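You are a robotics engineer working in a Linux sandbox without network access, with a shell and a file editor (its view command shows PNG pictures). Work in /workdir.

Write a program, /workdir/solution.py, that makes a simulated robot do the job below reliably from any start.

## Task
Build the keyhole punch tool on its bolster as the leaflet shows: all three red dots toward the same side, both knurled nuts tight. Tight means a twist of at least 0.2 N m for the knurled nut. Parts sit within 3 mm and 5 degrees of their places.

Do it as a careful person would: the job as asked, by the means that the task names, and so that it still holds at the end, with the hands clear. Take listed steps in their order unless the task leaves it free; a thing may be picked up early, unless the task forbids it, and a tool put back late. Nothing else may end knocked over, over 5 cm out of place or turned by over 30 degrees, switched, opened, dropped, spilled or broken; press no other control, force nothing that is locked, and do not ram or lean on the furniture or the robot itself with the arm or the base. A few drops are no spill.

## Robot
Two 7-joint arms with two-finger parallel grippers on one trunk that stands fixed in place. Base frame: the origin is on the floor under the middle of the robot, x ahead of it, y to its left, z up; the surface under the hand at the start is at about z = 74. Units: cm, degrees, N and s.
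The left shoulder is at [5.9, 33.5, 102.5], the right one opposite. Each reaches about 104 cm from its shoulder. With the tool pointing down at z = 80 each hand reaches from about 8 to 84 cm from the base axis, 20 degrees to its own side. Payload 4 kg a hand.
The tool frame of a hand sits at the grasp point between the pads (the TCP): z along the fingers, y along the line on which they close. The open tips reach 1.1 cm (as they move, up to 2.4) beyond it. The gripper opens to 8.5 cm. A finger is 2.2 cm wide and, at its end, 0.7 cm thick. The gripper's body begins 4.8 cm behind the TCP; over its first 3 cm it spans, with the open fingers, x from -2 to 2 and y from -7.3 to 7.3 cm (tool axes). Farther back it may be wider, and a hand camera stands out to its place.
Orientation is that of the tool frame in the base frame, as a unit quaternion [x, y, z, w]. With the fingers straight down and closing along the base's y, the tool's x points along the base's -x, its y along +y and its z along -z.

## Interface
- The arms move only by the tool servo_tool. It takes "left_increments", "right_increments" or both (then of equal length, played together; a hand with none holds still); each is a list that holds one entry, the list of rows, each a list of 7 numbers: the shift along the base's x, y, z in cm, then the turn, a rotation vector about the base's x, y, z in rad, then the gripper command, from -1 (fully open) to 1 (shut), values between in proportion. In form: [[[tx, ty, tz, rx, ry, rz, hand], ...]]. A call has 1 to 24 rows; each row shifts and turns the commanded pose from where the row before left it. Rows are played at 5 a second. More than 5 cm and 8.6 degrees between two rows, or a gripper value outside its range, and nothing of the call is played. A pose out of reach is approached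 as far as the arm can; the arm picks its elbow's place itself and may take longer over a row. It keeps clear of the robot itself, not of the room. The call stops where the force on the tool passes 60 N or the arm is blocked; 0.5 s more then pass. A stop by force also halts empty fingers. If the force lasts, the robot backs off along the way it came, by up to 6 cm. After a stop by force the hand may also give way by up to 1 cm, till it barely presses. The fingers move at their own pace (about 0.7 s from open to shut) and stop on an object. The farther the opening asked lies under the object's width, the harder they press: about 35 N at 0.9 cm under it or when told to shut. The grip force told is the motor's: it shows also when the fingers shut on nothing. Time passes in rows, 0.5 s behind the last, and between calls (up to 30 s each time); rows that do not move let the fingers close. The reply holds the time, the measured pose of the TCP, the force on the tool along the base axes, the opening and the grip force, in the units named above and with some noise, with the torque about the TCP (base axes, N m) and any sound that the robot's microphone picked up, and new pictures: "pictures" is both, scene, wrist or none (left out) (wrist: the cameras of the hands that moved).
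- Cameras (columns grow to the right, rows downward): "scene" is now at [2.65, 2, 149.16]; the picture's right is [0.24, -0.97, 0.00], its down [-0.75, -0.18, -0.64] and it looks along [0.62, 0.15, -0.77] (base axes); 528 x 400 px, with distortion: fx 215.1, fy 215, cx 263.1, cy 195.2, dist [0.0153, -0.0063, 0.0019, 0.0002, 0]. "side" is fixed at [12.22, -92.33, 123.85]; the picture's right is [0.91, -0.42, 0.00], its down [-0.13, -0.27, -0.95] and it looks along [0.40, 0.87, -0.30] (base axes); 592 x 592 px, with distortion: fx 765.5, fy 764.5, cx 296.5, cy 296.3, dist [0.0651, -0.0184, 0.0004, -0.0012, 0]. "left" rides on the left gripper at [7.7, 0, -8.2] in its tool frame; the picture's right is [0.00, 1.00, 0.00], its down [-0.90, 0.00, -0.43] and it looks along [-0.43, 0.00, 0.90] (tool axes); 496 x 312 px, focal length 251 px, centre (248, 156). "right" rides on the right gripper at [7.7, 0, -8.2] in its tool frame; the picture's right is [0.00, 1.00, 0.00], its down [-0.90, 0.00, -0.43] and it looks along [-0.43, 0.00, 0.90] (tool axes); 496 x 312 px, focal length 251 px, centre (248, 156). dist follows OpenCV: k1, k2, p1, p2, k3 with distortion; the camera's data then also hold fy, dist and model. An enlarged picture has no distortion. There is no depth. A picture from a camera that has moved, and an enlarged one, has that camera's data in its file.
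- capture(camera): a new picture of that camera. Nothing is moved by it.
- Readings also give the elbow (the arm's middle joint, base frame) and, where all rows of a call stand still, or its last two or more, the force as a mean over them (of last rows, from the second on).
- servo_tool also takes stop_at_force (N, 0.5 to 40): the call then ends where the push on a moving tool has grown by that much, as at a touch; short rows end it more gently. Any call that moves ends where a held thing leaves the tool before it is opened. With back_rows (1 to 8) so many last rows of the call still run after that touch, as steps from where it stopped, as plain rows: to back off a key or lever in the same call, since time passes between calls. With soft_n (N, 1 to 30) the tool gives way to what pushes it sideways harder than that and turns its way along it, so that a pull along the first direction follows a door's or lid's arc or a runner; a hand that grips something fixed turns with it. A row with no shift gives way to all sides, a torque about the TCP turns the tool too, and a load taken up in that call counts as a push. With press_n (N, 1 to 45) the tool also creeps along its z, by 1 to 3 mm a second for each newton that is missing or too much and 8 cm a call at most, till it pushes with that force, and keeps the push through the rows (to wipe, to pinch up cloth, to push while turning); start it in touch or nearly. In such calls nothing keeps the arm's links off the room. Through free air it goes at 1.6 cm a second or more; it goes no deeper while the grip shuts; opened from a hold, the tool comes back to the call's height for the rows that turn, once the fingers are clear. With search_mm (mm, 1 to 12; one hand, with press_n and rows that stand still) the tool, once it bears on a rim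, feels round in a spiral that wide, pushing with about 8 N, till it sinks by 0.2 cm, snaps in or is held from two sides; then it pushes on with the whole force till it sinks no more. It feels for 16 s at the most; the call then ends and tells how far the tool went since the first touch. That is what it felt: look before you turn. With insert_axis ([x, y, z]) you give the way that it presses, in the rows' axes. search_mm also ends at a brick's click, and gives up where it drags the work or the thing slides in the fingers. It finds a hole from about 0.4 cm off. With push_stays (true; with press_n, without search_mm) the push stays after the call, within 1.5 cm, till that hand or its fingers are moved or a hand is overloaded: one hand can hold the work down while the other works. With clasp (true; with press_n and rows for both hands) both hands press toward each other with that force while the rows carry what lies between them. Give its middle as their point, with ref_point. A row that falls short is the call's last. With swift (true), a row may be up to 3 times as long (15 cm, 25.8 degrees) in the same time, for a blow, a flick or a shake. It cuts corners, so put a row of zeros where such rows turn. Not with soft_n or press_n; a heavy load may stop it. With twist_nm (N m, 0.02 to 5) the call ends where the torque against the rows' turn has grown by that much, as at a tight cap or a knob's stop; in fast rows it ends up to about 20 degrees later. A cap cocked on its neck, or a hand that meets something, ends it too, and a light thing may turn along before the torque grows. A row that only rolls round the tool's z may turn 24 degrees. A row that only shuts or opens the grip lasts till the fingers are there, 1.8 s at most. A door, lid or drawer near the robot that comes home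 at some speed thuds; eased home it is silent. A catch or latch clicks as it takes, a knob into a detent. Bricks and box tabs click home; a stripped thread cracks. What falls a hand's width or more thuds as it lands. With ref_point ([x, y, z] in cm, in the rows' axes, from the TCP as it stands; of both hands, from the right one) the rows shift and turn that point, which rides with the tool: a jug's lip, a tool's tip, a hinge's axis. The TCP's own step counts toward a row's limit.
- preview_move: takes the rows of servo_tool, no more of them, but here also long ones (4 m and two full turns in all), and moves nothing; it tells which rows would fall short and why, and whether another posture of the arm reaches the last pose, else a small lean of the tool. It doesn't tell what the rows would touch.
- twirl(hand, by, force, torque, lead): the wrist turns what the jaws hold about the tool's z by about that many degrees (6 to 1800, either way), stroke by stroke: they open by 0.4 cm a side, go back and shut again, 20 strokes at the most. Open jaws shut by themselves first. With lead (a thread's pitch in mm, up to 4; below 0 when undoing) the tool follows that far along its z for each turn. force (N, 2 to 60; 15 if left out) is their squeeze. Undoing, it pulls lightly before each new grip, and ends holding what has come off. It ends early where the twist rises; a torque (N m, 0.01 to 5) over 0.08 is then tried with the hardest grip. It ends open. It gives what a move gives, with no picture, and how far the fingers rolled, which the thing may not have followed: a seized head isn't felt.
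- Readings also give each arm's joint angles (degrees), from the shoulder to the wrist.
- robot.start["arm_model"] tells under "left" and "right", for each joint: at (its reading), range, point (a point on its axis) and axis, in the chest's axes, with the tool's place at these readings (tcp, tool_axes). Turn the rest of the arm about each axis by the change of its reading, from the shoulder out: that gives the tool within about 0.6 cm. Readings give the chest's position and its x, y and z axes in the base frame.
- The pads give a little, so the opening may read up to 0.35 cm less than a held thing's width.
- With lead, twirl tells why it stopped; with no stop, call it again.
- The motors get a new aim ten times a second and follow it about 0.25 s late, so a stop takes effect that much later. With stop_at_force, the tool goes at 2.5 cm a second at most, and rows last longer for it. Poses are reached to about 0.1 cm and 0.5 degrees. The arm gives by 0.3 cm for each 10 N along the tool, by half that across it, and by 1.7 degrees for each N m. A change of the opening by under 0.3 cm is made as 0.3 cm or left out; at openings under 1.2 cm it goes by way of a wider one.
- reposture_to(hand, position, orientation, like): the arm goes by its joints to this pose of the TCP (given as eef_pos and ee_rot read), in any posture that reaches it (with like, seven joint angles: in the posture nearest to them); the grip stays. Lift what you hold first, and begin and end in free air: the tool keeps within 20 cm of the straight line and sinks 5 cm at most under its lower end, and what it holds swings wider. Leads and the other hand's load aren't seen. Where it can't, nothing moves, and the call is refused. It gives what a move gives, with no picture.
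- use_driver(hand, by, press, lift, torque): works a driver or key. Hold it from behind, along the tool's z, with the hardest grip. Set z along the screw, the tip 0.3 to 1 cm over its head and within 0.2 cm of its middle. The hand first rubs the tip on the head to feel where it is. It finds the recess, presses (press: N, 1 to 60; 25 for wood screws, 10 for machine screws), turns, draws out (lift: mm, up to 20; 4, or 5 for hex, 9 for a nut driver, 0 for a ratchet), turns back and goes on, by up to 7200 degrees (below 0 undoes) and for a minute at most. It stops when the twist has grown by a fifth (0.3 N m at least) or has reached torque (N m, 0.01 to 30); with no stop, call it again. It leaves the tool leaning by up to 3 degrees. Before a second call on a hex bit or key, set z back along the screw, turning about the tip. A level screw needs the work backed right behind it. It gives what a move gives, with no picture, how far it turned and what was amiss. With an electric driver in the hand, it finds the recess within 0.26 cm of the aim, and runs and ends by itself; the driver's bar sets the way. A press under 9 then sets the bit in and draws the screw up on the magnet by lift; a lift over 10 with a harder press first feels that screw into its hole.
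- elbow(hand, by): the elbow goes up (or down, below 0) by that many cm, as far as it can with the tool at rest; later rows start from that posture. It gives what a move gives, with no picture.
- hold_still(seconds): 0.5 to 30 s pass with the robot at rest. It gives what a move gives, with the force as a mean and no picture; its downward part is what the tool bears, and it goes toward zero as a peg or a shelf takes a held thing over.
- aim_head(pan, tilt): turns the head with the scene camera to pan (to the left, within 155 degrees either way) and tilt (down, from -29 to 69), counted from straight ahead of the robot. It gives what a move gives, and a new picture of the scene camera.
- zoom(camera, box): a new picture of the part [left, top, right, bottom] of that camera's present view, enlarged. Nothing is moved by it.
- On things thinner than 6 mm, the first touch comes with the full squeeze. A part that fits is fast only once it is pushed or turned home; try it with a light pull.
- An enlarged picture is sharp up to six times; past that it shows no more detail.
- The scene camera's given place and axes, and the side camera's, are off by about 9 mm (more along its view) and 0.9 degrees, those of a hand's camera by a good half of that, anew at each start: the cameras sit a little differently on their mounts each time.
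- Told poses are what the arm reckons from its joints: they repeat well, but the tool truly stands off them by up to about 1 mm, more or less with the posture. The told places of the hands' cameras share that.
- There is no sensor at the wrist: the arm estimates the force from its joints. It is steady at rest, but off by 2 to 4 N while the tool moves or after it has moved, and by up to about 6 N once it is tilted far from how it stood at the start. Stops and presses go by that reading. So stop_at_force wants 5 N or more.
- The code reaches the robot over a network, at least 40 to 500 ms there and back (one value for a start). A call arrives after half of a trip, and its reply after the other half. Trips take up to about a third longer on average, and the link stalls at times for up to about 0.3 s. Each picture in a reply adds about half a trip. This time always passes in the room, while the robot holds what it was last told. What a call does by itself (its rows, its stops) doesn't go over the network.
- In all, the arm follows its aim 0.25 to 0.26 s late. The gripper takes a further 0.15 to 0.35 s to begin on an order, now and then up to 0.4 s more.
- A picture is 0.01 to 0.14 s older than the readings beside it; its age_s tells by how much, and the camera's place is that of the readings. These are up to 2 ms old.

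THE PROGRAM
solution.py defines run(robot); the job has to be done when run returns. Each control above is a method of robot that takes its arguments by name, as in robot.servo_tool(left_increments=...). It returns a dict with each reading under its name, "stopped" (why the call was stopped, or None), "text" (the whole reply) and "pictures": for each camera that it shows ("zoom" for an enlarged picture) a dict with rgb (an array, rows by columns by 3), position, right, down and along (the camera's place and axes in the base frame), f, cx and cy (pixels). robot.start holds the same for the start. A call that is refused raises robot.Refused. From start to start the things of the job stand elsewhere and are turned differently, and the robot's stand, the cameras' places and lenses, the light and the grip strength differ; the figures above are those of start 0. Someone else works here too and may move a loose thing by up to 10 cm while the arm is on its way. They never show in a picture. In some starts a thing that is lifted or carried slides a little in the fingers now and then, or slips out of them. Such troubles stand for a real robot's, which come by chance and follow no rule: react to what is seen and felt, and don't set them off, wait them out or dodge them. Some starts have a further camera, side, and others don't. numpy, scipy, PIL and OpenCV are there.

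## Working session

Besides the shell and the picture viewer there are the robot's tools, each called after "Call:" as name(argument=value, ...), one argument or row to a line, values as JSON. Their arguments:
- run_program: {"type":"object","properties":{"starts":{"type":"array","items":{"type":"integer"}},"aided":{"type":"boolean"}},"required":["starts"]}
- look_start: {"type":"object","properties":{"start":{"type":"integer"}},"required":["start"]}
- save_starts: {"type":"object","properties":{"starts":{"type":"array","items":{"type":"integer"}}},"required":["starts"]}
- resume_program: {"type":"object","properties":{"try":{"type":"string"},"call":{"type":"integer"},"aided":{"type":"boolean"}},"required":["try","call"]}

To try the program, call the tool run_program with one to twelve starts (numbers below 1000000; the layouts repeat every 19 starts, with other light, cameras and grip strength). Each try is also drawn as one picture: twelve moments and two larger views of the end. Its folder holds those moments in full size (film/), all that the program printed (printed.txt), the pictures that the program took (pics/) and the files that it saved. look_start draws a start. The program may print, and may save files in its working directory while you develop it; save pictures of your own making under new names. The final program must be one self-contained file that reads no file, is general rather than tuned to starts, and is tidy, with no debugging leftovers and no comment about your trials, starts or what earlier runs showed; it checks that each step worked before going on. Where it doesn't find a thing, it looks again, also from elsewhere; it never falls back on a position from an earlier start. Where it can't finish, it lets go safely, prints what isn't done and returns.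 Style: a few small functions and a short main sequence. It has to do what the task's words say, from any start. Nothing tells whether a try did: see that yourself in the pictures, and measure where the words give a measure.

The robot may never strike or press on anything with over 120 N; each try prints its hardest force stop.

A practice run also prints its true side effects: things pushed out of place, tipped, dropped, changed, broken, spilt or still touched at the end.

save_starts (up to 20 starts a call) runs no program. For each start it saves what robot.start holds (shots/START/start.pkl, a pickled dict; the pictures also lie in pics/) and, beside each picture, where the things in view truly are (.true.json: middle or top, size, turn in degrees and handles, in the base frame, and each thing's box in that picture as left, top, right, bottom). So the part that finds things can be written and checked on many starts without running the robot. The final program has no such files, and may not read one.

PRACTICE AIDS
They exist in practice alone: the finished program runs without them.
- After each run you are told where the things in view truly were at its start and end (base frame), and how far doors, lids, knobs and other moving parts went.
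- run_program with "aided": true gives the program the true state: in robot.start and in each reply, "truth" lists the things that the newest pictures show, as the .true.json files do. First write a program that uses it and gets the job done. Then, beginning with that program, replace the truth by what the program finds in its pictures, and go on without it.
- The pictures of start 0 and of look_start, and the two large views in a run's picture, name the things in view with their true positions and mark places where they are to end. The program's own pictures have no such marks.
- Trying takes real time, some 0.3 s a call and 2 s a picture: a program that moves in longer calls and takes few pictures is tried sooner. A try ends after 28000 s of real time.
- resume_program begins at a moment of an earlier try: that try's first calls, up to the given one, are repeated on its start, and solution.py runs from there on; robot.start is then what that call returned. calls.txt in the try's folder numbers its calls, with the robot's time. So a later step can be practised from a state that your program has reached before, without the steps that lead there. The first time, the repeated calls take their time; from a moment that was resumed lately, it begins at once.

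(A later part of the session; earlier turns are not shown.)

```bash
cd /workdir; cat src/e_plan.py src/f_survey.py src/g_search.py
```

```text
# ---------------------------------------------------------------- planning

TILTS = (0, 7.5, 15, 22.5, 30, 36, 45, 54)


@dataclass
class Goal:
    """Where a part is to be set, how far it slides in to get there, and the thing that takes it."""
    pose: np.ndarray
    depth: float = 0.0
    base: Thing = None
    seat: Seat = None


@dataclass
class Plan:
    """How a part is moved: the tool's pose on the part, and the part's poses before and after."""
    cost: float
    arm: Arm
    width: float
    opening: float
    grasp: np.ndarray
    start: np.ndarray
    goal: Goal


def gaps(kind, pose, things):
    """How far a body stays from the bench and from each thing near it."""
    hull = apply(pose, kind.hull)
    found = [hull[:, 2].min() - BENCH]
    for thing in things:
        if length(hull - thing.place).min() < np.hypot(thing.kind.radius, thing.kind.height) + 3:
            found.append(min(gap_to(hull, thing.kind.solids, thing.pose).min(),
                             gap_to(apply(thing.pose, thing.kind.hull), kind.solids, pose).min()))
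    return np.array(found)


def strain(arm, pose, rise):
    """How awkward this tool pose, and the way up from it, is for the arm; infinite if out of reach."""
    if -pose[2, 2] < np.cos(np.radians(56)):
        return np.inf
    stretch = [length(wrist_of(above(pose, height)) - arm.shoulder) for height in (0, rise)]
    lean, roll = length(lean_and_yaw(pose)[0]), abs(arm.roll(pose) - 180)
    beyond_bench = abs(wrist_of(pose)[1]) > max(45, abs(pose[1, 3]) + 2)
    if max(stretch) > ARM_REACH or min(stretch) < 27 or roll > 155 or beyond_bench or arm.bend(above(pose, rise)) > 104:
        return np.inf
    return lean / 10 + (roll / 150) ** 2 + max(0, max(stretch) - 68) / 5


def crowding(pose, opening, things):
    """How close the hand comes to other things in this pose; infinite if it would touch one."""
    room = gaps(gripper(opening), pose, things)
    return 4 * (np.maximum(0, 0.8 - room) ** 2).sum() if room.min() > 0.04 else np.inf


def alike(kind, pose):
    """The poses in which the part looks and serves the same."""
    return [pose @ turn(Z, angle) for angle in range(0, 360, kind.period or 15)]


def grasp_pose(tips, tilt, width):
    """The tool's pose on the part. Tilted about their closing line, the fingers take it with their lower corners."""
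    side = np.sign(tilt)
    corner = tips @ DOWN @ shift(-side * max(0, 1.1 - abs(tilt) / 30))
    return corner @ turn(Y, tilt) @ shift(1.1 * side, 0, -tip_reach(width))


def easiest(arm, kind, grasp, opening, goals, things):
    """The cost of the goal that, in one of its turns, is easiest with this grasp, and that goal."""
    options = [replace(goal, pose=pose) for goal in goals for pose in alike(kind, goal.pose)]
    best = np.inf, None
    for cost, goal in sorted(((strain(arm, g.pose @ grasp, max(8, g.depth + 5)), g) for g in options), key=FIRST):
        if cost >= best[0]:
            break
        best = min(best, (cost + crowding(goal.pose @ grasp, opening, things), goal), key=FIRST)
    return best


def plan_move(arms, kind, start, goals, things, tilts=TILTS):
    """The easiest way for one hand to bring a part from start to one of the goals, or None."""
    flips = (0,) if kind.period == ROUND and abs(start[2, 2]) > 0.9 else (0, 180)
    for finger_room, tilt in itertools.product((1.0, 0.5), tilts):
        plans = []
        for arm, way, flip, lean in itertools.product(arms, holds(kind, start), flips, {-tilt, tilt}):
            grasp = grasp_pose(way.tips @ turn(Z, flip), lean, way.width)
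            opening = min(way.width + finger_room, FULL_OPENING)
            taking, begin = easiest(arm, kind, grasp, opening, [Goal(start)], things)
            leaving, end = easiest(arm, kind, grasp, opening, goals if begin else [], things)
            if end:
                plans.append(Plan(taking + leaving, arm, way.width, opening, grasp, begin.pose, end))
        if plans:
            return min(plans, key=lambda plan: plan.cost)
    return None


def route(arm, goal, things):
    """Tool poses up to goal, high enough for the hand and its load to pass over everything."""
    bodies = [Thing(gripper(round(max(arm.opening, arm.width), 1)), np.eye(4))] + [arm.load] * bool(arm.load)
    for height in np.arange(BENCH + 10, BENCH + 36, 1.5):
        up, over = (above(pose, max(0, height - pose[2, 3])) for pose in (arm.aim, goal))
        way = arm.sweep(up, over)
        rooms = (gaps(body.kind, pose @ body.pose, things) for pose in way for body in bodies)
        if all(room[0] > 6.5 and room.min() > 1.8 for room in rooms):
            break
    return line(arm.aim, up) + way + line(over, goal) + [goal] * 2


def travel(arm, goal, things):
    """Brings the tool to goal; if its joints hold it up, the arm starts afresh from its resting posture."""
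    if arm.play(route(arm, goal, things)):
        log('HELD UP')  # DEV
        arm.move(above(arm.aim, max(0, BENCH + 30 - arm.aim[2, 3])))
        arm.unwind()
        if arm.play(route(arm, goal, things)):
            raise Trouble("the arm was held up on its way")
    if abs(arm.joints[2]) > 35:
        arm.read(arm.robot.elbow(hand=arm.side, by=20))
        arm.play([arm.aim] * 2)


# ---------------------------------------------------------------- finding things

BENCH_GRID = np.stack(np.meshgrid(np.arange(28, 98, 0.3), np.arange(-54, 54, 0.3), BENCH + 1.5), -1)[:, :, 0]


class Cell:
    """The robot and what is known about the things on the bench."""

    def __init__(self, robot):
        self.robot = robot
        self.arms = [Arm(robot, "left"), Arm(robot, "right")]
        self.head_error = np.eye(4)
        self.bolster = self.tray = None
        self.first_look = None  # the bench's colours before anything was moved
        self.last_had = None    # the spot on the bench over which a part was last lost
        self.things = []
        self.tight = False

    def besides(self, part):
        return [thing for thing in self.things if thing is not part]

    def near(self, spot, radius):
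        return [thing for thing in self.things if length((thing.place - spot)[:2]) < radius + 2 * thing.kind.size]

    def loose(self):
        return [thing for thing in self.things if thing.kind in HOLDS and not thing.seat]

    def missing(self, kind):
        return sum(seat.kind is kind for seat in STEPS) - sum(thing.kind is kind for thing in self.things)

    def forget(self, part, pose):
        """Gives up the part's place; it was last had at this pose."""
        self.things.remove(part)
        self.last_had = np.r_[pose[:2, 3], BENCH + 1.5]

    def free_seats(self):
        return [seat for seat in STEPS if not any(thing.seat is seat for thing in self.things)]

    def goal(self, seat):
        base = next((thing for thing in self.things if thing.kind is PUNCH_PLATE and thing.seat), self.bolster)
        return Goal(self.bolster.pose @ shift(seat.x, 0, seat.z), seat.depth, base, seat)


def make_way(cell, arm=None):
    """Sends all arms but this one to rest."""
    for other in cell.arms:
        if other is not arm and length((other.aim - other.rest_pose(180))[:3, 3]) > 3:
            travel(other, other.rest_pose(180), cell.things)


def overview(cell):
    """The head camera's whole view, and enlarged views that together cover the bench."""
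    make_way(cell)
    picture = cell.robot.aim_head(pan=0, tilt=50)["pictures"]["scene"]
    whole, tiles = View(picture, told_camera(picture), cell.head_error), []
    for x, y in itertools.product((42, 80), (-40, 0, 40)):
        box = zoom_box(whole.size, whole.project([(x, y + side * 25, BENCH + 1) for side in BOTH]))
        picture = cell.robot.zoom(camera="scene", box=box)["pictures"]["zoom"]
        tiles.append(View(picture, told_camera(picture), cell.head_error))
    return whole, tiles


def yellowness(tiles):
    """How yellow the bench looks at each point of its grid."""
    pixels = [view.project(BENCH_GRID) for view in tiles]
    margins = np.array([view.margin(p) for view, p in zip(tiles, pixels)])
    colours = [sample(cv2.GaussianBlur(view.lab, (0, 0), 1.5), p)[..., 2] for view, p in zip(tiles, pixels)]
    return np.where(margins.max(0) > 0, np.choose(margins.argmax(0), colours), np.nan)


def find_fixture(views, kind, rest, radius):
    pose, share = best_of(judge(views, kind, pose, [], (8, 5, 3), (1, 1, 1, 1, 1, 5))
                          for pose in rough_matches(views, kind, rest, radius))
    if share < 0.25:
        raise Trouble(f"the {kind.name} is not to be seen")
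    eye = views[0].eye
    place = eye + (pose[:3, 3] - eye) * (BENCH - eye[2]) / (pose[2, 3] - eye[2])
    return Thing(kind, shift(*place) @ turn(Z, bearing(pose[:3, 0])))


def find_leaflet(view, bolster):
    """The sloping board behind the bolster."""
    guesses = (shift(*bolster.place) @ shift(x, y) @ turn(Z, -90) @ turn(X, LEAFLET_SLOPE)
               for x in range(14, 36, 4) for y in range(-16, 17, 4))
    face = Kind("page", [], [replace(LEAFLET.solids[0], z0=LEAFLET.face)], LEAFLET.face, 360)
    face.radius = LEAFLET.radius
    return Thing(LEAFLET, best_of(refine([view], face, pose, [4, 4, 0.3, 0.5, 0.5, 4], (8, 5, 3)) for pose in guesses)[0])


def calibrate_head(cell, views):
    """Corrects the head camera's pose by the bolster, which the hands have measured."""
    true = cell.bolster.pose
    seen = refine(views, BOLSTER, scan(views, BOLSTER, true, 6, 4, 0.2)[0], [1, 1, 1.5, 1, 1, 5], (8, 5, 3))[0]
    view, points, spread = views[0], BOLSTER.hull[::15], np.array([0.6, 0.6, 1, 0.6, 0.6, 0.6])
    step = least_squares(lambda s: np.r_[s / spread, np.ravel(
        view.project(apply(true, points), view.told @ nudge(s)) - view.project(apply(seen, points)))], np.zeros(6)).x
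    cell.head_error = nudge(step)


def calibrate_hand(cell, arm):
    """Finds how the hand's camera sits on its mount, and the bolster's exact pose, from views all round."""
    bolster = cell.bolster
    out = (bolster.place - arm.shoulder) * (1, 1, 0)
    spot = shift(*bolster.place) @ turn(Z, bearing(out)) @ shift(-max(0, length(out) - 67))
    views, seen = [], []
    for aside, height, roll in ((7, 22, 180), (0, 16, 60), (0, 16, 180), (0, 16, 300), (-7, 22, 180)):
        travel(arm, spot @ shift(0, aside, height) @ turn(Z, roll) @ DOWN, cell.things)
        view = arm.look(apply(bolster.pose, BOLSTER.hull), 2.5)
        pose = scan([view], BOLSTER, bolster.pose, 5, 6, 0.12)[0]
        pose, share = refine([view], BOLSTER, pose, [1, 1, 1, 1, 1, 3], (10, 6, 3), pivot=above(pose, BOLSTER.face))
        if share > 0.45:
            views.append(view)
            seen.append(apply(inverse(view.pose) @ pose, BOLSTER.hull[::15]))
    if len(views) < 3:
        raise Trouble("the hand's camera does not show the bolster")
    spread = np.array([0.5, 0.5, 0.5, 0.6, 0.6, 0.6, 3, 3, 0.01, 0.02, 0.02, 3])
    step = least_squares(lambda s: np.r_[0.2 * s / spread, np.ravel(
        [apply(v.told @ nudge(s[:6]), points) - apply(bolster.pose @ nudge(s[6:]), BOLSTER.hull[::15])
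         for v, points in zip(views, seen)])], np.zeros(12)).x
    step += fit(lambda s: [(v, v.told @ nudge((step + s)[:6]), BOLSTER, bolster.pose @ nudge((step + s)[6:]))
                           for v in views], spread, (5, 3))[0]
    arm.camera_error, bolster.pose = nudge(step[:6]), bolster.pose @ nudge(step[6:])
    for view in views:
        view.pose = view.told @ arm.camera_error
    bolster.pose = max(bolster.pose, bolster.pose @ turn(Z, 180),
                       key=lambda pose: sum(dot_agrees([view], BOLSTER, pose) == 1 for view in views))
    log('calib', arm.side, len(views), step, bolster.place, bearing(bolster.pose[:3, 0]))  # DEV


def sockets(cell, kind, things):
    """The holes of the tray in which the part can stand, as far as the things leave them free."""
    holes = [cell.tray.pose @ shift(x, y, 0.3) for x, y in TRAY_HOLES.get(kind, [])]
    others = [thing for thing in things if thing is not cell.tray]
    return [Goal(hole, TRAY.face - 0.3, cell.tray) for hole in holes if all(gaps(kind, hole, others)[1:] > 0.5)]


def plausible(cell, views, kind, pose):
    """Whether a part could rest there: clear of the other things, and on wood or on the bolster."""
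    if not colour_fits(views, kind, pose, cell.things) or gaps(kind, pose, cell.things).min() < -0.45:
        return False
    hull = apply(pose, kind.hull)
    under = np.r_[hull.mean(0)[:2], hull[:, 2].min()]
    if any(gap_to(hull.mean(0), thing.kind.solids, thing.pose) < 0.2 for thing in cell.things):
        return False
    if under[2] > BENCH + 1:
        return any(gap_to(under - Z, base.kind.solids, base.pose) < 0 for base in (cell.tray, cell.bolster))
    ring = under + Rod(2 * kind.radius + 1, 0, 0).edges(Z, 0.3)[:, :3]
    colour = colour_at(views, ring, cell.things + [Thing(kind, pose)])
    return colour is None or colour[2] > 4


def matches(cell, views, kind):
    """Where a part of this kind is seen, best match first."""
    rests = [(shift(58, 0, BENCH), 54, 1), (above(cell.tray.pose, TRAY.face), 12, 1 if kind.height < 3.5 else 0.8),
             (above(cell.bolster.pose, BOLSTER.face), 12, 0.7)]
    found, window = [], 3.6 if kind.height > 4 * kind.radius else 18
    for rest, radius, likelihood in rests:
        for pose in rough_matches(views, kind, rest, radius, window):
            if plausible(cell, views, kind, pose):
                pose, share = judge(views, kind, pose, cell.things)
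                found.append((pose, share * likelihood))
    holes = sockets(cell, kind, cell.things) + [cell.goal(s) for s in STEPS if s.kind is PILLAR and kind is ROUND_PUNCH]
    for hole, flip in itertools.product(holes, (0, 180) if kind.dot else (0,)):
        pose, share = judge(views, kind, hole.pose @ turn(Z, flip), cell.things, spread=(0.2, 0.2, 0.05, 0.5, 0.5, 1))
        found.append((pose, share * (1.5 if kind is PILLAR else 1)))
    return sorted(found, key=lambda match: -match[1])


def take_stock(cell, views):
    """Finds the parts that the head camera shows."""
    for kind in (PILLAR, SPRING, KEY_DIE, NUT, ROUND_DIE, PUNCH_PLATE, STRIPPER, SHANK_PLATE, GUIDE, KEY_PUNCH, ROUND_PUNCH):
        for pose, share in matches(cell, views, kind):
            top = apply(pose, (kind.face - 0.3) * Z)
            if cell.missing(kind) and share > 0.42 and all(gap_to(top, t.kind.solids, t.pose) > 0.4 for t in cell.things):
                cell.things.append(Thing(kind, pose))
                log('found', kind.name, pose[:3, 3], round(bearing(pose[:3, 0])), round(share, 2))  # DEV


def survey(cell):
    """Finds the fixed things, calibrates the cameras on the bolster and finds the parts."""
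    for arm in cell.arms:
        arm.unwind()
    whole, tiles = overview(cell)
    cell.bolster = find_fixture(tiles, BOLSTER, shift(58, 0, BENCH), 35)
    cell.things = [cell.bolster, find_leaflet(whole, cell.bolster)]
    for arm in cell.arms:
        make_way(cell, arm)
        calibrate_hand(cell, arm)
    calibrate_head(cell, tiles)
    whole, tiles = overview(cell)
    cell.tray = find_fixture(tiles, TRAY, shift(58, 0, BENCH), 50)
    cell.things = [cell.bolster, cell.tray, find_leaflet(whole, cell.bolster)]
    take_stock(cell, tiles)
    cell.first_look, cell.last_had = yellowness(tiles), cell.bolster.place + 1.5 * Z


# ---------------------------------------------------------------- searching for a part that has gone


def strays(cell, kind):
    """The spots at which the head camera sees something of the part's colour that was not there at first."""
    tiles = overview(cell)[1]
    sign = 1 if kind.colour == "brass" else -1
    now, first = sign * yellowness(tiles), sign * cell.first_look
    change = np.nan_to_num(now - np.maximum(first, np.nanmedian(first)))
    for thing in cell.besides(cell.tray):
        change.flat[hidden(BENCH_GRID.reshape(-1, 3), tiles[0].eye, thing.kind.solids, thing.pose, 0.4)] = 0
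    change = ndimage.gaussian_filter(np.maximum(change, 0), 1.5)
    peaks = (change == ndimage.maximum_filter(change, 41)) & (change > 2.5)
    log('strays', BENCH_GRID[peaks][:, :2].round().tolist(), change[peaks])  # DEV
    return BENCH_GRID[peaks][np.argsort(-change[peaks])[:4]]


def likely_spots(cell, kind):
    """Where to look: where the part was last had, then where the bench has changed, then all over it."""
    yield cell.last_had
    yield from strays(cell, kind)
    yield from sorted(BENCH_GRID[20::45, 25::45].reshape(-1, 3), key=lambda spot: length(spot - cell.last_had))


def look_round(cell, spot, radius, rolls):
    """Views of the spot from several sides, by the hand that is nearer to it."""
    arm = min(cell.arms, key=lambda arm: length(spot - arm.shoulder))
    make_way(cell, arm)
    arm.opening = FULL_OPENING
    out, height, views = (spot - arm.shoulder)[:2], radius + 5, []
    lean = np.degrees(np.arcsin(np.clip((length(out) - 62) / (WRIST_BACK + height), 0, 0.7)))
    for roll in rolls:
        lowest = shift(*spot) @ turn(Z, bearing(out)) @ turn(Y, -lean) @ shift(z=height) @ turn(Z, roll) @ DOWN
        for pose in (above(lowest, rise) for rise in range(0, 12, 2)):
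            if strain(arm, pose, 0) < np.inf and gaps(gripper(FULL_OPENING), pose, cell.things).min() > 2:
                travel(arm, pose, cell.things)
                views.append(arm.look(spot[None], radius + 1))
                break
    return views


def lying_guesses(cell, views, kind, spot, radius):
    """The likeliest poses near the spot in which the part rests, any side up, on the bench or on something flat."""
    floors = {BENCH} | {round(t.place[2] + t.kind.face, 1) for t in cell.things if t.kind.radius > 5 and upright(t.pose)
                        and t.kind.solids[0].side_gap(apply(inverse(t.pose), spot)) < radius + kind.size}
    rests = [resting(kind, way, [*spot[:2], floor]) for way in tipped(kind, (0, *kind.tumbles)) for floor in floors]
    near = cell.near(spot, radius + kind.size + 4)
    rated = [(judge([view], kind, pose, near, (6,), ASKEW)[1], pose) for view in views for rest in rests
             for pose in rough_matches([view], kind, rest, radius, 4) if gaps(kind, pose, near).min() > -0.7]
    return [pose for _, pose in sorted(rated, key=FIRST)[-16:]]


def lodged_guesses(cell, kind, spot, radius):
    """The poses near the spot in which the part is wholly or partly in a free seat or in a hole of the tray."""
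    goals = sockets(cell, kind, cell.things) + [cell.goal(seat) for seat in cell.free_seats() if seat.kind is kind]
    return [above(goal.pose, height) @ turn(Z, flip) for goal in goals
            if length((goal.pose[:3, 3] - spot)[:2]) < radius + 1
            for height in np.arange(0, goal.depth + 0.5, 0.6) for flip in ((0, 180) if kind.dot else (0,))]


def inspect(cell, kind, spot, radius, rolls):
    """How the part might lie within radius of the spot, best match first. Its neighbours are measured anew."""
    views = look_round(cell, spot, radius + kind.size, rolls)
    if len(views) < 2:
        return []
    near, found = cell.near(spot, radius + kind.size + 4), []
    for part in set(near) & set(cell.loose()):
        pose, share = judge(views, part.kind, part.pose, cell.besides(part), (12, 6, 3))
        part.pose = pose if share > 0.6 else part.pose
    for guesses, overlap in ((lying_guesses(cell, views, kind, spot, radius), 0.45),
                             (lodged_guesses(cell, kind, spot, radius), np.inf)):
        for guess, (spread, likelihood) in itertools.product(guesses, ((LEVEL, 1), (ASKEW, 0.93))):
            pose, share = judge(views, kind, guess, near, (12, 6, 3), spread)
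            if gaps(kind, pose, near).min() > -overlap:
                found.append((pose, share * likelihood))
    found.sort(key=lambda match: -match[1])
    if found: log('inspect', spot, radius, len(views), *[f'{apply(p, kind.height / 2 * Z).round(1)}{p[2, :3].round(2)} {s:.2f}' for p, s in found[:1] + [m for m in found if m[0][2, 2] * found[0][0][2, 2] < -.5 or m[0][:3, 2] @ found[0][0][:3, 2] < .7 or length((m[0] - found[0][0])[:3, 3]) > 2][:1]])  # DEV
    for view in views: snap(f'insp{radius}', view, [(kind, found[0][0] if found else shift(*spot))], near, spot)  # DEV
    return found


def search(cell, kind):
    """Looks for a part with the hands' cameras, first widely, then closely at what resembles it."""
    tried = []
    for spot in likely_spots(cell, kind):
        for guess, likeness in inspect(cell, kind, spot, 8, (110, 250)):
            middle = apply(guess, kind.height / 2 * Z)
            if likeness > 0.42 and all(length(middle - other) > 1.5 for other in tried):
                tried.append(middle)
                found = inspect(cell, kind, middle, 2, (300, 180, 60))
                if found and found[0][1] > SURE:
                    return Thing(kind, found[0][0])
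    raise Stuck(f"a {kind.name} is not to be found")
```

```bash
cd /workdir; cat src/h_steps.py dev/log.py dev/lay.py vw.py ed.py ctx.sh
```

```text
# ---------------------------------------------------------------- handling

TIGHT = 0.4  # N m, twice what is asked, since the twist is only estimated


def look_closely(cell, part, plan):
    """Brings the open fingers just over the part and measures its pose from there."""
    arm, kind, others = plan.arm, part.kind, cell.besides(part)
    make_way(cell, arm)
    arm.opening = FULL_OPENING
    travel(arm, above(plan.start @ plan.grasp, 8), cell.things)
    view = arm.look(apply(plan.start, kind.hull), 2.5)
    pose, share = best_of(judge([view], kind, pose, others)
                          for pose in [plan.start] + scan([view], kind, plan.start, 1.5, 10, 0.06, 3))
    log('look1', (pose - plan.start)[:3, 3], rotation_between(plan.start, pose), round(share, 2)); p1 = pose  # DEV
    snap('look1', view, [(kind, pose)], others)  # DEV
    if share > SURE - 0.05:
        arm.opening = plan.opening
        arm.move(above(pose @ plan.grasp, 4))
        view = arm.look(apply(pose, kind.hull))
        pose, share = judge([view], kind, pose, others, spread=(0.2, 0.2, 0.03, 0.2, 0.2, 2))
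        log('look2', (pose - p1)[:3, 3], rotation_between(p1, pose), round(share, 2), pose[:3, 3])  # DEV
        snap('look2', view, [(kind, pose)], others)  # DEV
    if share <= SURE - 0.05:
        raise Trouble(f"the {kind.name} is not where it was seen")
    part.pose = pose


def feel_down(arm, goal, beyond=0.0):
    """Lowers the tool gently until it bears on something; tells whether it got down to goal."""
    for _ in range(2):
        arm.move(above(goal, -beyond), 0.4, stop_at_force=8)
        if arm.pose[2, 3] < goal[2, 3] + 0.2:
            return True
    return False


def pick(cell, part, plan):
    """Takes the part and lifts it a little."""
    arm = plan.arm
    look_closely(cell, part, plan)
    grasp = part.pose @ plan.grasp
    if not feel_down(arm, grasp):
        raise Trouble(f"the fingers met something beside the {part.kind.name}")
    arm.grip(plan.width - 1)
    if abs(arm.width - plan.width) > 0.4:
        raise Trouble(f"the fingers missed the {part.kind.name}")
    off = (inverse(arm.pose) @ grasp)[:3, 3]
    arm.load = Thing(part.kind, shift(off[0], 0, off[2]) @ inverse(plan.grasp))
    arm.move(above(arm.aim, 3.5), 1)


def correction(arm, things, around, others):
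    """The small move that lays the things, as one body, on what the hand sees around these points."""
    view, pivot = arm.look(around, 4), shift(*around.mean(0))

    def moved(step):
        return pivot @ nudge(step) @ inverse(pivot)

    step, share = fit(lambda s: [(view, view.pose, t.kind, moved(s) @ t.pose) for t in things],
                      (0.2, 0.2, 0.05, 0.1, 0.1, 0.7), (5, 3), [t for t in others if t not in things])
    log('base', step, round(share, 2)); snap('base', view, [(t.kind, moved(step) @ t.pose) for t in things], [t for t in others if t not in things])  # DEV
    return moved(step * (share > 0.3))


def held_pose(view, kind, expected, tool):
    """Where the held part is: as expected, slid down, or swung about the pads, if that fits clearly better."""
    pads = shift(*apply(tool, 1.8 * Z)) @ turn(Z, bearing(tool[:3, 1]) - 90)

    def shown(pose):
        return max(1, len(Trace(view, view.pose, kind, pose, (), 1).points))

    def match(guess, spread, handicap):
        pose, share = refine([view], kind, guess, spread, (8, 5, 3), pivot=pads)
        return pose, share * min(1, shown(pose) / shown(expected)) - handicap

    kept = match(expected, (0.1, 0.04, 0.04, 0.4, 0.7, 0.4), 0)
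    slid = best_of(match(above(expected, -drop), (0.02, 0.04, 0.3, 0.4, 0.7, 0.4), 0.05) for drop in (0.3, 0.6, 0.9))
    swung = best_of(match(pads @ shift(x, 0, z) @ turn(Y, pitch) @ inverse(pads) @ expected,
                          (0.15, 0.04, 0.15, 0.4, 8, 0.4), 0.1)
                    for x, z, pitch in itertools.product((-0.3, 0, 0.3), (-0.3, 0, 0.3), (-10, 0, 10)))
    log('held', *[f'{(p - expected)[:3, 3]} {s:.2f}' for p, s in (kept, slid, swung)], round(length(rotation_between(expected, swung[0])), 1))  # DEV
    return best_of([kept, slid, swung])[0]


def measure_load(arm):
    """Finds how the part sits in the fingers by now."""
    kind = arm.load.kind
    view = arm.look(apply(arm.pose @ arm.load.pose, kind.hull), 0.8)
    pose = held_pose(view, kind, arm.pose @ arm.load.pose, arm.pose)
    snap('held', view, [(kind, pose)], [], arm.pose, arm.pose @ arm.load.pose)  # DEV
    arm.load.pose = inverse(arm.pose) @ pose
    return Thing(kind, pose)


def work_in(arm, goal, depth):
    """Slides the load into its seat, feeling round for the opening where it catches; tells whether it is home."""
    arm.move(above(goal, depth + 0.4), 1, stop_at_force=10)
    if feel_down(arm, goal, 0.3):
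        return True
    for circle in (2, 4) if depth else ():
        arm.play([arm.aim] * 3, press_n=12, search_mm=circle, insert_axis=[0, 0, -1])
        log('searched', (arm.pose - goal)[:3, 3])  # DEV
        if arm.pose[2, 3] < goal[2, 3] + 0.25:
            break
    return arm.pose[2, 3] < goal[2, 3] + 0.45


def let_go(arm, rise):
    arm.load = None
    arm.grip(min(max(arm.width + 0.8, arm.opening), FULL_OPENING))
    arm.move(above(arm.aim, rise), 1.5)


def put(cell, arm, part, goal):
    """Sets the held part down at the goal and lets go; tells whether it got there."""
    others = cell.besides(part)
    for _ in range(3):
        travel(arm, above(goal.pose @ inverse(arm.load.pose), goal.depth + 2), others)
        load, target = measure_load(arm), goal.pose
        if goal.base:
            target = correction(arm, [goal.base], apply(target, part.kind.hull), others + [load]) @ target
        tool = target @ inverse(arm.load.pose)
        if work_in(arm, tool, goal.depth):
            log('home', (arm.pose - tool)[:3, 3])  # DEV
            part.pose = target
            let_go(arm, max(goal.depth, part.kind.height) + 3)
            return True
        arm.move(above(arm.aim, tool[2, 3] + goal.depth + 2 - arm.aim[2, 3]), 1)
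    return False


def put_back(cell, arm, part):
    """Empties the hand after a mishap and lifts it clear."""
    with suppress(Trouble):
        if arm.load:
            sunk = gaps(part.kind, part.pose, cell.things).min() < -0.5
            if put(cell, arm, part, Goal(part.pose, 2.5 * sunk)):
                return
            feel_down(arm, part.pose @ inverse(arm.load.pose))
    let_go(arm, 6)


def transfer(cell, part, plan):
    """Moves the part as planned. If it does not go in, it is put back; after any mishap its place is forgotten."""
    log('=====', part.kind.name, 'to seat' if plan.goal.seat else 'aside', plan.goal.pose[:3, 3], plan.arm.side, round(plan.cost, 1), round(plan.width, 1), 'up', round(plan.start[2, 2], 1), round(plan.goal.pose[2, 2], 1), 'lean', *[round(np.degrees(np.arcsin((p @ plan.grasp)[2, 0]))) for p in (plan.start, plan.goal.pose)])  # DEV
    try:
        pick(cell, part, plan)
        if not put(cell, plan.arm, part, plan.goal):
            raise Trouble(f"the {part.kind.name} does not go into its place")
    except Trouble:
        cell.forget(part, part.pose if plan.arm.load else plan.arm.pose)
        put_back(cell, plan.arm, part)
        raise
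    if not plan.goal.base:
        part.pose = resting(part.kind, part.pose, [*apply(part.pose, part.kind.height / 2 * Z)[:2], BENCH])


def stations(cell, part, ways, drop=0.0):
    """Groups of goals at which the part, turned in one of these ways, can be left for a while; the handiest first."""
    kind, others = part.kind, cell.besides(part)
    if kind in TRAY_HOLES and upright(ways[0]):
        return [sockets(cell, kind, others)]
    spots = np.array([(x, y, BENCH + drop) for x in (43, 50, 57, 64) for y in range(-35, 36, 7)])
    room = np.min([gap_to(spots + Z, thing.kind.solids, thing.pose) for thing in others], 0)
    yaws, groups = range(0, (kind.period or 1) if abs(ways[0][2, 2]) > 0.9 else 360, 45), []
    for spot in spots[np.argsort(0.1 * length(spots[:, :2] - (50, 0)) - np.minimum(room, 9))]:
        poses = [resting(kind, turn(Z, yaw) @ way, spot) for yaw in yaws for way in ways]
        goals = [Goal(pose) for pose in poses if all(gaps(kind, pose, others)[1:] > 2.5)]
        groups += [goals] * bool(goals)
        if len(groups) == 4:
            break
    return groups


def next_move(cell, part, goals):
    """The next move on the part's way to the goals, or None; without goals, one that merely sets it aside.

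    A tumbled part is first stood up, a quarter turn at a time. What no hand can do at once goes by way of a free place.
    """
    kind, uprightness = part.kind, part.pose[2, 2]
    plan = partial(plan_move, cell.arms, kind, things=cell.besides(part))
    if goals and not upright(part.pose):
        goals = sum(stations(cell, part, tipped(kind, [90 if uprightness < -0.7 else 0]), 0.4), [])
    direct = goals and plan(part.pose, goals)
    if direct:
        return direct
    angle = min((0, *kind.tumbles), key=lambda angle: abs(np.cos(np.radians(angle)) - uprightness))
    for group in stations(cell, part, tipped(kind, [angle])):
        detours = [plan(part.pose, [goal]) for goal in group] if plan(part.pose, group) else []
        for detour in sorted(filter(None, detours), key=lambda detour: detour.cost):
            if not goals or plan(detour.goal.pose, goals):
                return detour
    return None


def sits(kind, pose, goal):
    """Whether a part in this pose is home at the goal."""
    offsets = (apply(pose, kind.hull) - apply(home, kind.hull) for home in alike(kind, goal.pose))
    return any(length(off[:, :2]).max() < 0.45 and off[:, 2].max() < 0.25 for off in offsets)


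def check_seated(cell, arm, part, goal):
    """Looks whether the part sits in its place; if that is not plain, it will be looked for."""
    others = cell.besides(part)
    view = arm.look(apply(part.pose, part.kind.hull), 1)
    pose, share = judge([view], part.kind, part.pose, others, spread=(0.15, 0.15, 0.03, 0.3, 0.3, 1))
    log('done', (pose - part.pose)[:3, 3], rotation_between(part.pose, pose), round(share, 2)); snap('done', view, [(part.kind, pose)], others)  # DEV
    if share < SURE + 0.05 or not sits(part.kind, pose, goal):
        cell.forget(part, part.pose)
        raise Trouble(f"the {part.kind.name} does not sit in its place")
    part.pose, part.seat = goal.pose, goal.seat


def advance(cell, seat):
    """Makes the next move toward filling the seat; what lies loose on the bolster comes first."""
    for kind in HOLDS:
        while cell.missing(kind):
            cell.things.append(search(cell, kind))
    goal, bolster = cell.goal(seat), cell.bolster
    parts = sorted((part for part in cell.loose() if part.kind is seat.kind),
                   key=lambda part: part.place @ (bolster.place - goal.pose[:3, 3]))
    for part in parts:
        if sits(part.kind, part.pose, goal):
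            part.pose, part.seat = above(goal.pose, min(0, part.place[2] - goal.pose[2, 3])), seat
            return
    astray = [part for part in cell.loose() if BOLSTER.solids[0].side_gap(apply(inverse(bolster.pose), part.place)) < 0]
    for part in astray or parts:
        plan = next_move(cell, part, [goal] * (part in parts))
        if plan:
            transfer(cell, part, plan)
            if plan.goal.seat:
                check_seated(cell, plan.arm, part, plan.goal)
            return
    cell.forget(part, part.pose)
    raise Trouble(f"no hand can get at the {part.kind.name}")


def slack(cell, nut):
    """How far the nut still has to go down its thread."""
    return max(0, nut.place[2] - cell.goal(nut.seat).pose[2, 3] + THREAD)


def turn_nut(cell, nut, limit):
    """Screws the nut down, by limit degrees at most. Returns the turn after which it was tight, else infinity."""
    others = cell.besides(nut)
    plan = plan_move(cell.arms, NUT, nut.pose, [Goal(nut.pose)], others, tilts=[0])
    if not plan:
        raise Stuck("no hand can get at a nut")
    arm, turned, stopped = plan.arm, 0, None
    make_way(cell, arm)
    arm.opening = plan.opening
    travel(arm, above(plan.start @ plan.grasp, 5), cell.things)
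    plate = cell.goal(nut.seat).base
    if not feel_down(arm, correction(arm, [nut, plate], apply(nut.pose, NUT.hull), others) @ plan.start @ plan.grasp):
        stopped = "the fingers met something"
    while turned < limit - 10 and not stopped:
        reply = cell.robot.twirl(hand=arm.side, by=min(limit - turned, 1800), lead=10 * PITCH, torque=TIGHT)
        arm.read(reply)
        turned, stopped = turned + max(reply["fingers rolled"], 10), reply["stopped"]
    log('nut', nut.place, arm.side, turned, stopped)  # DEV
    arm.aim, arm.opening = arm.pose, max(arm.width, arm.opening)
    arm.move(above(arm.aim, 5), 1.5)
    arm.move(arm.aim @ turn(Z, -arm.roll_sense * arm.joints[-1]))
    nut.pose = above(nut.pose, -min(turned / 360 * PITCH, slack(cell, nut)))
    if stopped and ("rose to the torque" not in stopped or slack(cell, nut) > 0.25):
        cell.forget(nut, nut.pose)
        raise Trouble(f"a nut could not be screwed down ({stopped})")
    return turned if stopped else np.inf


def tighten(cell):
    """Runs one nut down, so that the shank plate stays level, then tightens both in turn until neither gives."""
    nuts = [thing for thing in cell.things if thing.kind is NUT]
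    if slack(cell, nuts[0]) > PITCH:
        turn_nut(cell, nuts[0], 360 * slack(cell, nuts[0]) / PITCH)
    turns = [np.inf]
    for nut in nuts[::-1] * 3:
        turns.append(turn_nut(cell, nut, 2700))
        if turns[-1] < 100 and turns[-2] < np.inf:
            cell.tight = True
            return
    raise Stuck("the nuts do not get tight")


# ---------------------------------------------------------------- the job


def open_steps(cell):
    """What is still to do, in the leaflet's order, as pairs of a name and a function."""
    return ([("finding the parts", survey)] * (cell.first_look is None)
            + [("fitting a " + seat.kind.name, partial(advance, seat=seat)) for seat in cell.free_seats()]
            + [("tightening the nuts", tighten)] * (not cell.tight))


def build(cell):
    """Works at the first open step until none is left; after a mishap it tries again."""
    tries = Counter()
    while steps := open_steps(cell):
        name, step = steps[0]
        tries[len(steps)] += 1
        if tries[len(steps)] > 12:
            raise Stuck(f"{name} does not succeed")
        with suppress(Trouble):
            with logged(cell):  # DEV
                step(cell)  # DEV
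            continue  # DEV
            step(cell)


def run(robot):
    robot = Spy(robot)  # DEV
    cell = Cell(robot)
    prepare(cell)  # DEV
    try:
        build(cell)
    except (Stuck, robot.Refused) as reason:
        print(f"Stopped, as {reason}. Not done: {', '.join(name for name, _ in open_steps(cell))}.")
    with suppress(Stuck, robot.Refused):
        make_way(cell)
    final(cell)  # DEV

# ---- DEV
import pickle,time,re
np.set_printoptions(precision=2,suppress=True,linewidth=200)
LOGF=open('log.txt','w')
def log(*a): print(*a,file=LOGF,flush=True)
class Spy:
    def __init__(s,r): s._r=r; s.start=r.start; s.Refused=r.Refused; s.n=0; s.truth=None; s.last=None; SPY[0]=s
    def __getattr__(s,name):
        f=getattr(s._r,name)
        def g(**k):
            s.n+=1
            try: r=f(**k)
            except s.Refused as e: log(f'  #{s.n} {name} REFUSED {e}'); raise
            s.last=r
            if r.get('truth'): s.truth=r['truth']
            side=k.get('hand') or ('left' if 'left_increments' in k else 'right' if 'right_increments' in k else None)
            if side and side+'_eef_pos' in r:
                o={a:(np.round(b,2).tolist() if not isinstance(b,str) else b) for a,b in k.items() if 'incre' not in a and a not in('hand','position','orientation','like')}
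                extra=' | '.join(l for l in r['text'].split('\n') if l.strip() and not re.match(r'(time|left_|right_|chest|head pan|(left|right) joints allow)',l)); extra=re.sub('; the commanded pose[^|]*','',extra).replace('the force on the tool changed by as much as was asked','FORCE')
                log(f"  #{s.n} t{r['time']:.0f} {name[:5]} {side[0]}{len(k.get(side+'_increments',[[]])[0])} {o or ''} p{r[side+'_eef_pos']} F{r[side+'_contact_force']} T{r[side+'_ft_torque']} w{r[side+'_grip_width']} {extra[:400]}")
            return r
        return g
def rgb(v): return (np.clip(cv2.cvtColor(v.lab/np.float32([1,1.5,1.5]),cv2.COLOR_Lab2BGR),0,1)*255).astype(np.uint8)
def draw(v,items,k=1,others=(),blind=True):
    im=cv2.resize(rgb(v),None,fx=k,fy=k)
    for kind,pose in items:
        P=apply(pose,outline(kind,pose,v.eye,5/v.scale(pose[:3,3]))[:,:3])
        if blind: P=P[v.sees(P,others)]
        for a in v.project(P):
            if abs(a).max()<5000: cv2.circle(im,tuple(np.round((a+.5)*k-.5).astype(int).tolist()),0,(0,255,0),-1)
    return im
SN=[0]
def snap(name,v,items,others=(),*extra):
    SN[0]+=1; cv2.imwrite(f'v{SN[0]:03d}_{name}.jpg',draw(v,items,496//v.size[0],others)); log(f'   [v{SN[0]:03d} call {SPY[0].n}]')
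    with open('views.pkl','ab') as f: pickle.dump(dict(n=SN[0],name=name,call=SPY[0].n,pose=v.pose,told=v.told,items=[(k.name,p) for k,p in items],others=[(t.kind.name,t.pose) for t in others],fingers=[(2*abs(b.kind.solids[0].y)-.75,b.pose) for b in v.blinds],extra=extra),f)
SPY=[None]
def save(cell):
    pickle.dump(([(t.kind.name,t.pose,STEPS.index(t.seat) if t.seat else None) for t in cell.things],[a.camera_error for a in cell.arms],cell.head_error,None if cell.first_look is None else cell.first_look.astype(np.float16),cell.last_had),open(f'state{cell.robot.n}.pkl','wb'))
def restore(cell,path):
    T,ce,cell.head_error,fl,cell.last_had=pickle.load(open(path,'rb')); cell.first_look=fl.astype(np.float32)
    cell.things=[Thing(K[n],p,None if s is None else STEPS[s]) for n,p,s in T]; cell.bolster,cell.tray=cell.things[:2]
    for a,e in zip(cell.arms,ce): a.camera_error=e
from contextlib import contextmanager
@contextmanager
def logged(cell):
    try: yield
    except Stuck as e: log('TROUBLE',e,f'cpu{time.process_time():.0f}'); raise
    finally: save(cell)
def prepare(cell): cell.robot.cell=cell
def final(cell):
    if not cell.bolster: return
    p=cell.robot.capture(camera='scene')['pictures']['scene']; v=View(p,told_camera(p),cell.head_error)
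    p=cell.robot.zoom(camera='scene',box=zoom_box(v.size,v.project(cell.bolster.place[None]+5*Z)))['pictures']['zoom']; cv2.imwrite('final.png',p['rgb'][...,::-1])
    import resource; log('END',f'cpu{time.process_time():.0f} mem',resource.getrusage(0).ru_maxrss>>10,'tight',cell.tight)
K={k.name:k for k in [*HOLDS,BOLSTER,TRAY,LEAFLET]}
def resumed(robot,s):
    st=pickle.load(open(f'/workdir/shots/{s}/start.pkl','rb')); r=Spy(robot); r.start={**st,**{k:v for k,v in robot.start.items() if k not in('pictures','arm_model')}}; return r

def which(cell):
    for s in range(19):
        if pickle.load(open(f'/workdir/shots/{s}/start.pkl','rb'))['left_eef_pos']==cell.robot.start['left_eef_pos']: return s
def prepare(cell):
    import os; s=which(cell); log('START',s,os.getcwd())
    with logged(cell): survey(cell)
    todo={0:[(KEY_DIE,2),(ROUND_DIE,2),(NUT,2)],7:[(GUIDE,1),(PILLAR,1),(SPRING,1)],16:[(KEY_PUNCH,1),(ROUND_PUNCH,1),(KEY_DIE,1),(ROUND_DIE,1),(NUT,1)]}[s]
    for kind,n in todo:
        with suppress(Trouble), logged(cell):
            part=min((p for p in cell.loose() if p.kind is kind),key=lambda p:p.place[0])
            for ang in [kind.tumbles[0],180][:n]:
                goals=sum(stations(cell,part,tipped(kind,[ang]),0.4),[])
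                keep=HOLDS[kind]
                if ang<180: HOLDS[kind]=[hold(8,.15)] if kind is GUIDE else [hold(keep[0].width,max(.15,keep[0].tips[2,3]-1.2))]; HOLDS[kind]=[Hold(h.width,h.tips@shift(x)) for h in HOLDS[kind] for x in (0,.5,.9)]
                plan=plan_move(cell.arms,kind,part.pose,goals,cell.besides(part)); HOLDS[kind]=keep
                if not plan: log('NOPLAN',kind.name,ang); break
                transfer(cell,part,plan)
            log('LAID',apply(part.pose,kind.height/2*Z),part.pose[2,:3],part.pose[:3,2]); cell.forget(part,part.pose@shift(3,3))
        with logged(cell):
            if cell.missing(kind): cell.things.append(search(cell,kind)); log('FOUND',cell.things[-1].pose[:3,2])
from lib import *
K={k.name:k for k in [*HOLDS,BOLSTER,TRAY,LEAFLET]}
def recs(d):
    out=[]
    if not os.path.exists(d+'/views.pkl'): return out
    with open(d+'/views.pkl','rb') as f:
        while 1:
            try: r=pickle.load(f)
            except Exception: break
            r['dir']=d; out.append(r)
    return out
@lru_cache(None)
def zooms(d):
    calls=[int(l.split()[0]) for l in open(d+'/calls.txt') if l.split()[0].isdigit() and 'zoom' in l]
    return dict(zip(calls,sorted(glob.glob(d+'/pics/*_zoom.png'),key=lambda f:int(f.split('/')[-1].split('_')[0]))))
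def view(r):
    p=pic(zooms(r['dir'])[r['call']])
    return View(p,r['pose'],np.eye(4),[Thing(gripper(round(w,1),False),q) for w,q in r['fingers']],1+(p['f']>800))
def others(r): return [Thing(K[n],p) for n,p in r['others']]
def crop(r,kind,pose,size=330,overlay=True,oth=()):
    p=pic(zooms(r['dir'])[r['call']]); v=View(p,r['pose'],np.eye(4),view(r).blinds)
    P=v.project(apply(pose,kind.hull)); c=(P.min(0)+P.max(0))/2; h=(P.max(0)-P.min(0)).max()*.6; k=size/2/h
    im=cv2.warpAffine(p['rgb'][...,::-1],np.array([[k,0,size/2-k*c[0]],[0,k,size/2-k*c[1]]]),(size,size),flags=cv2.INTER_CUBIC)
    if overlay:
        Q=apply(pose,outline(kind,pose,v.eye,9/k/v.scale(pose[:3,3]))[:,:3]); Q=Q[v.sees(Q,oth)]
        for a in v.project(Q): cv2.circle(im,tuple(np.round((a-c)*k+size/2).astype(int).tolist()),1,(0,255,0),-1)
    return im
def sheet(ims,cols,name):
    ims=ims+[ims[0]*0]*(-len(ims)%cols); cv2.imwrite(name,np.vstack([np.hstack(ims[i:i+cols]) for i in range(0,len(ims),cols)]))
def state(d,i=-1): return pickle.load(open(sorted(glob.glob(d+'/state*.pkl'),key=lambda f:int(f.split('state')[-1][:-4]))[i],'rb'))
def overviews(d):
    he=state(d)[2]; Zs=zooms(d)
    calls=[int(l.split()[0]) for l in open(d+'/calls.txt') if 'aim_head' in l]
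    return [(lambda c=c:[View(p,told_camera(p),he) for p in (pic(Zs[c+i]) for i in range(1,7))]) for c in calls]
def sub(f,a,b):
    f=glob.glob(f'/workdir/src/{f}_*')[0] if len(f)==1 else f
    s=open(f).read(); assert s.count(a)==1,(f,a,s.count(a)); open(f,'w').write(s.replace(a,b))
def cut(f,a,b,new):
    f=glob.glob(f'/workdir/src/{f}_*')[0] if len(f)==1 else f
    s=open(f).read(); i=s.index(a); j=s.index(b,i) if b else len(s); open(f,'w').write(s[:i]+new+s[j:])
import glob
#!/bin/bash
# ctx.sh dir pattern before after [max]
grep -v '^   \[v' $1/log.txt | sed -E "s/ T\[[^]]*\]//; s/\{'stop_at_force': ([0-9]+)\}/saf/; s/ \((left|right) hand\)//; s/, 'insert_axis': \[0, 0, -1\]//; s/stopped in row/row/; s/the (left|right) tool went since the first touch/went/; s/it sank and bears again, or is held from two sides/SANK/; s/ servo / /; s/  +/ /g" | grep -m${5:-1} -B$3 -A$4 -E "$2" | cut -c1-200
```

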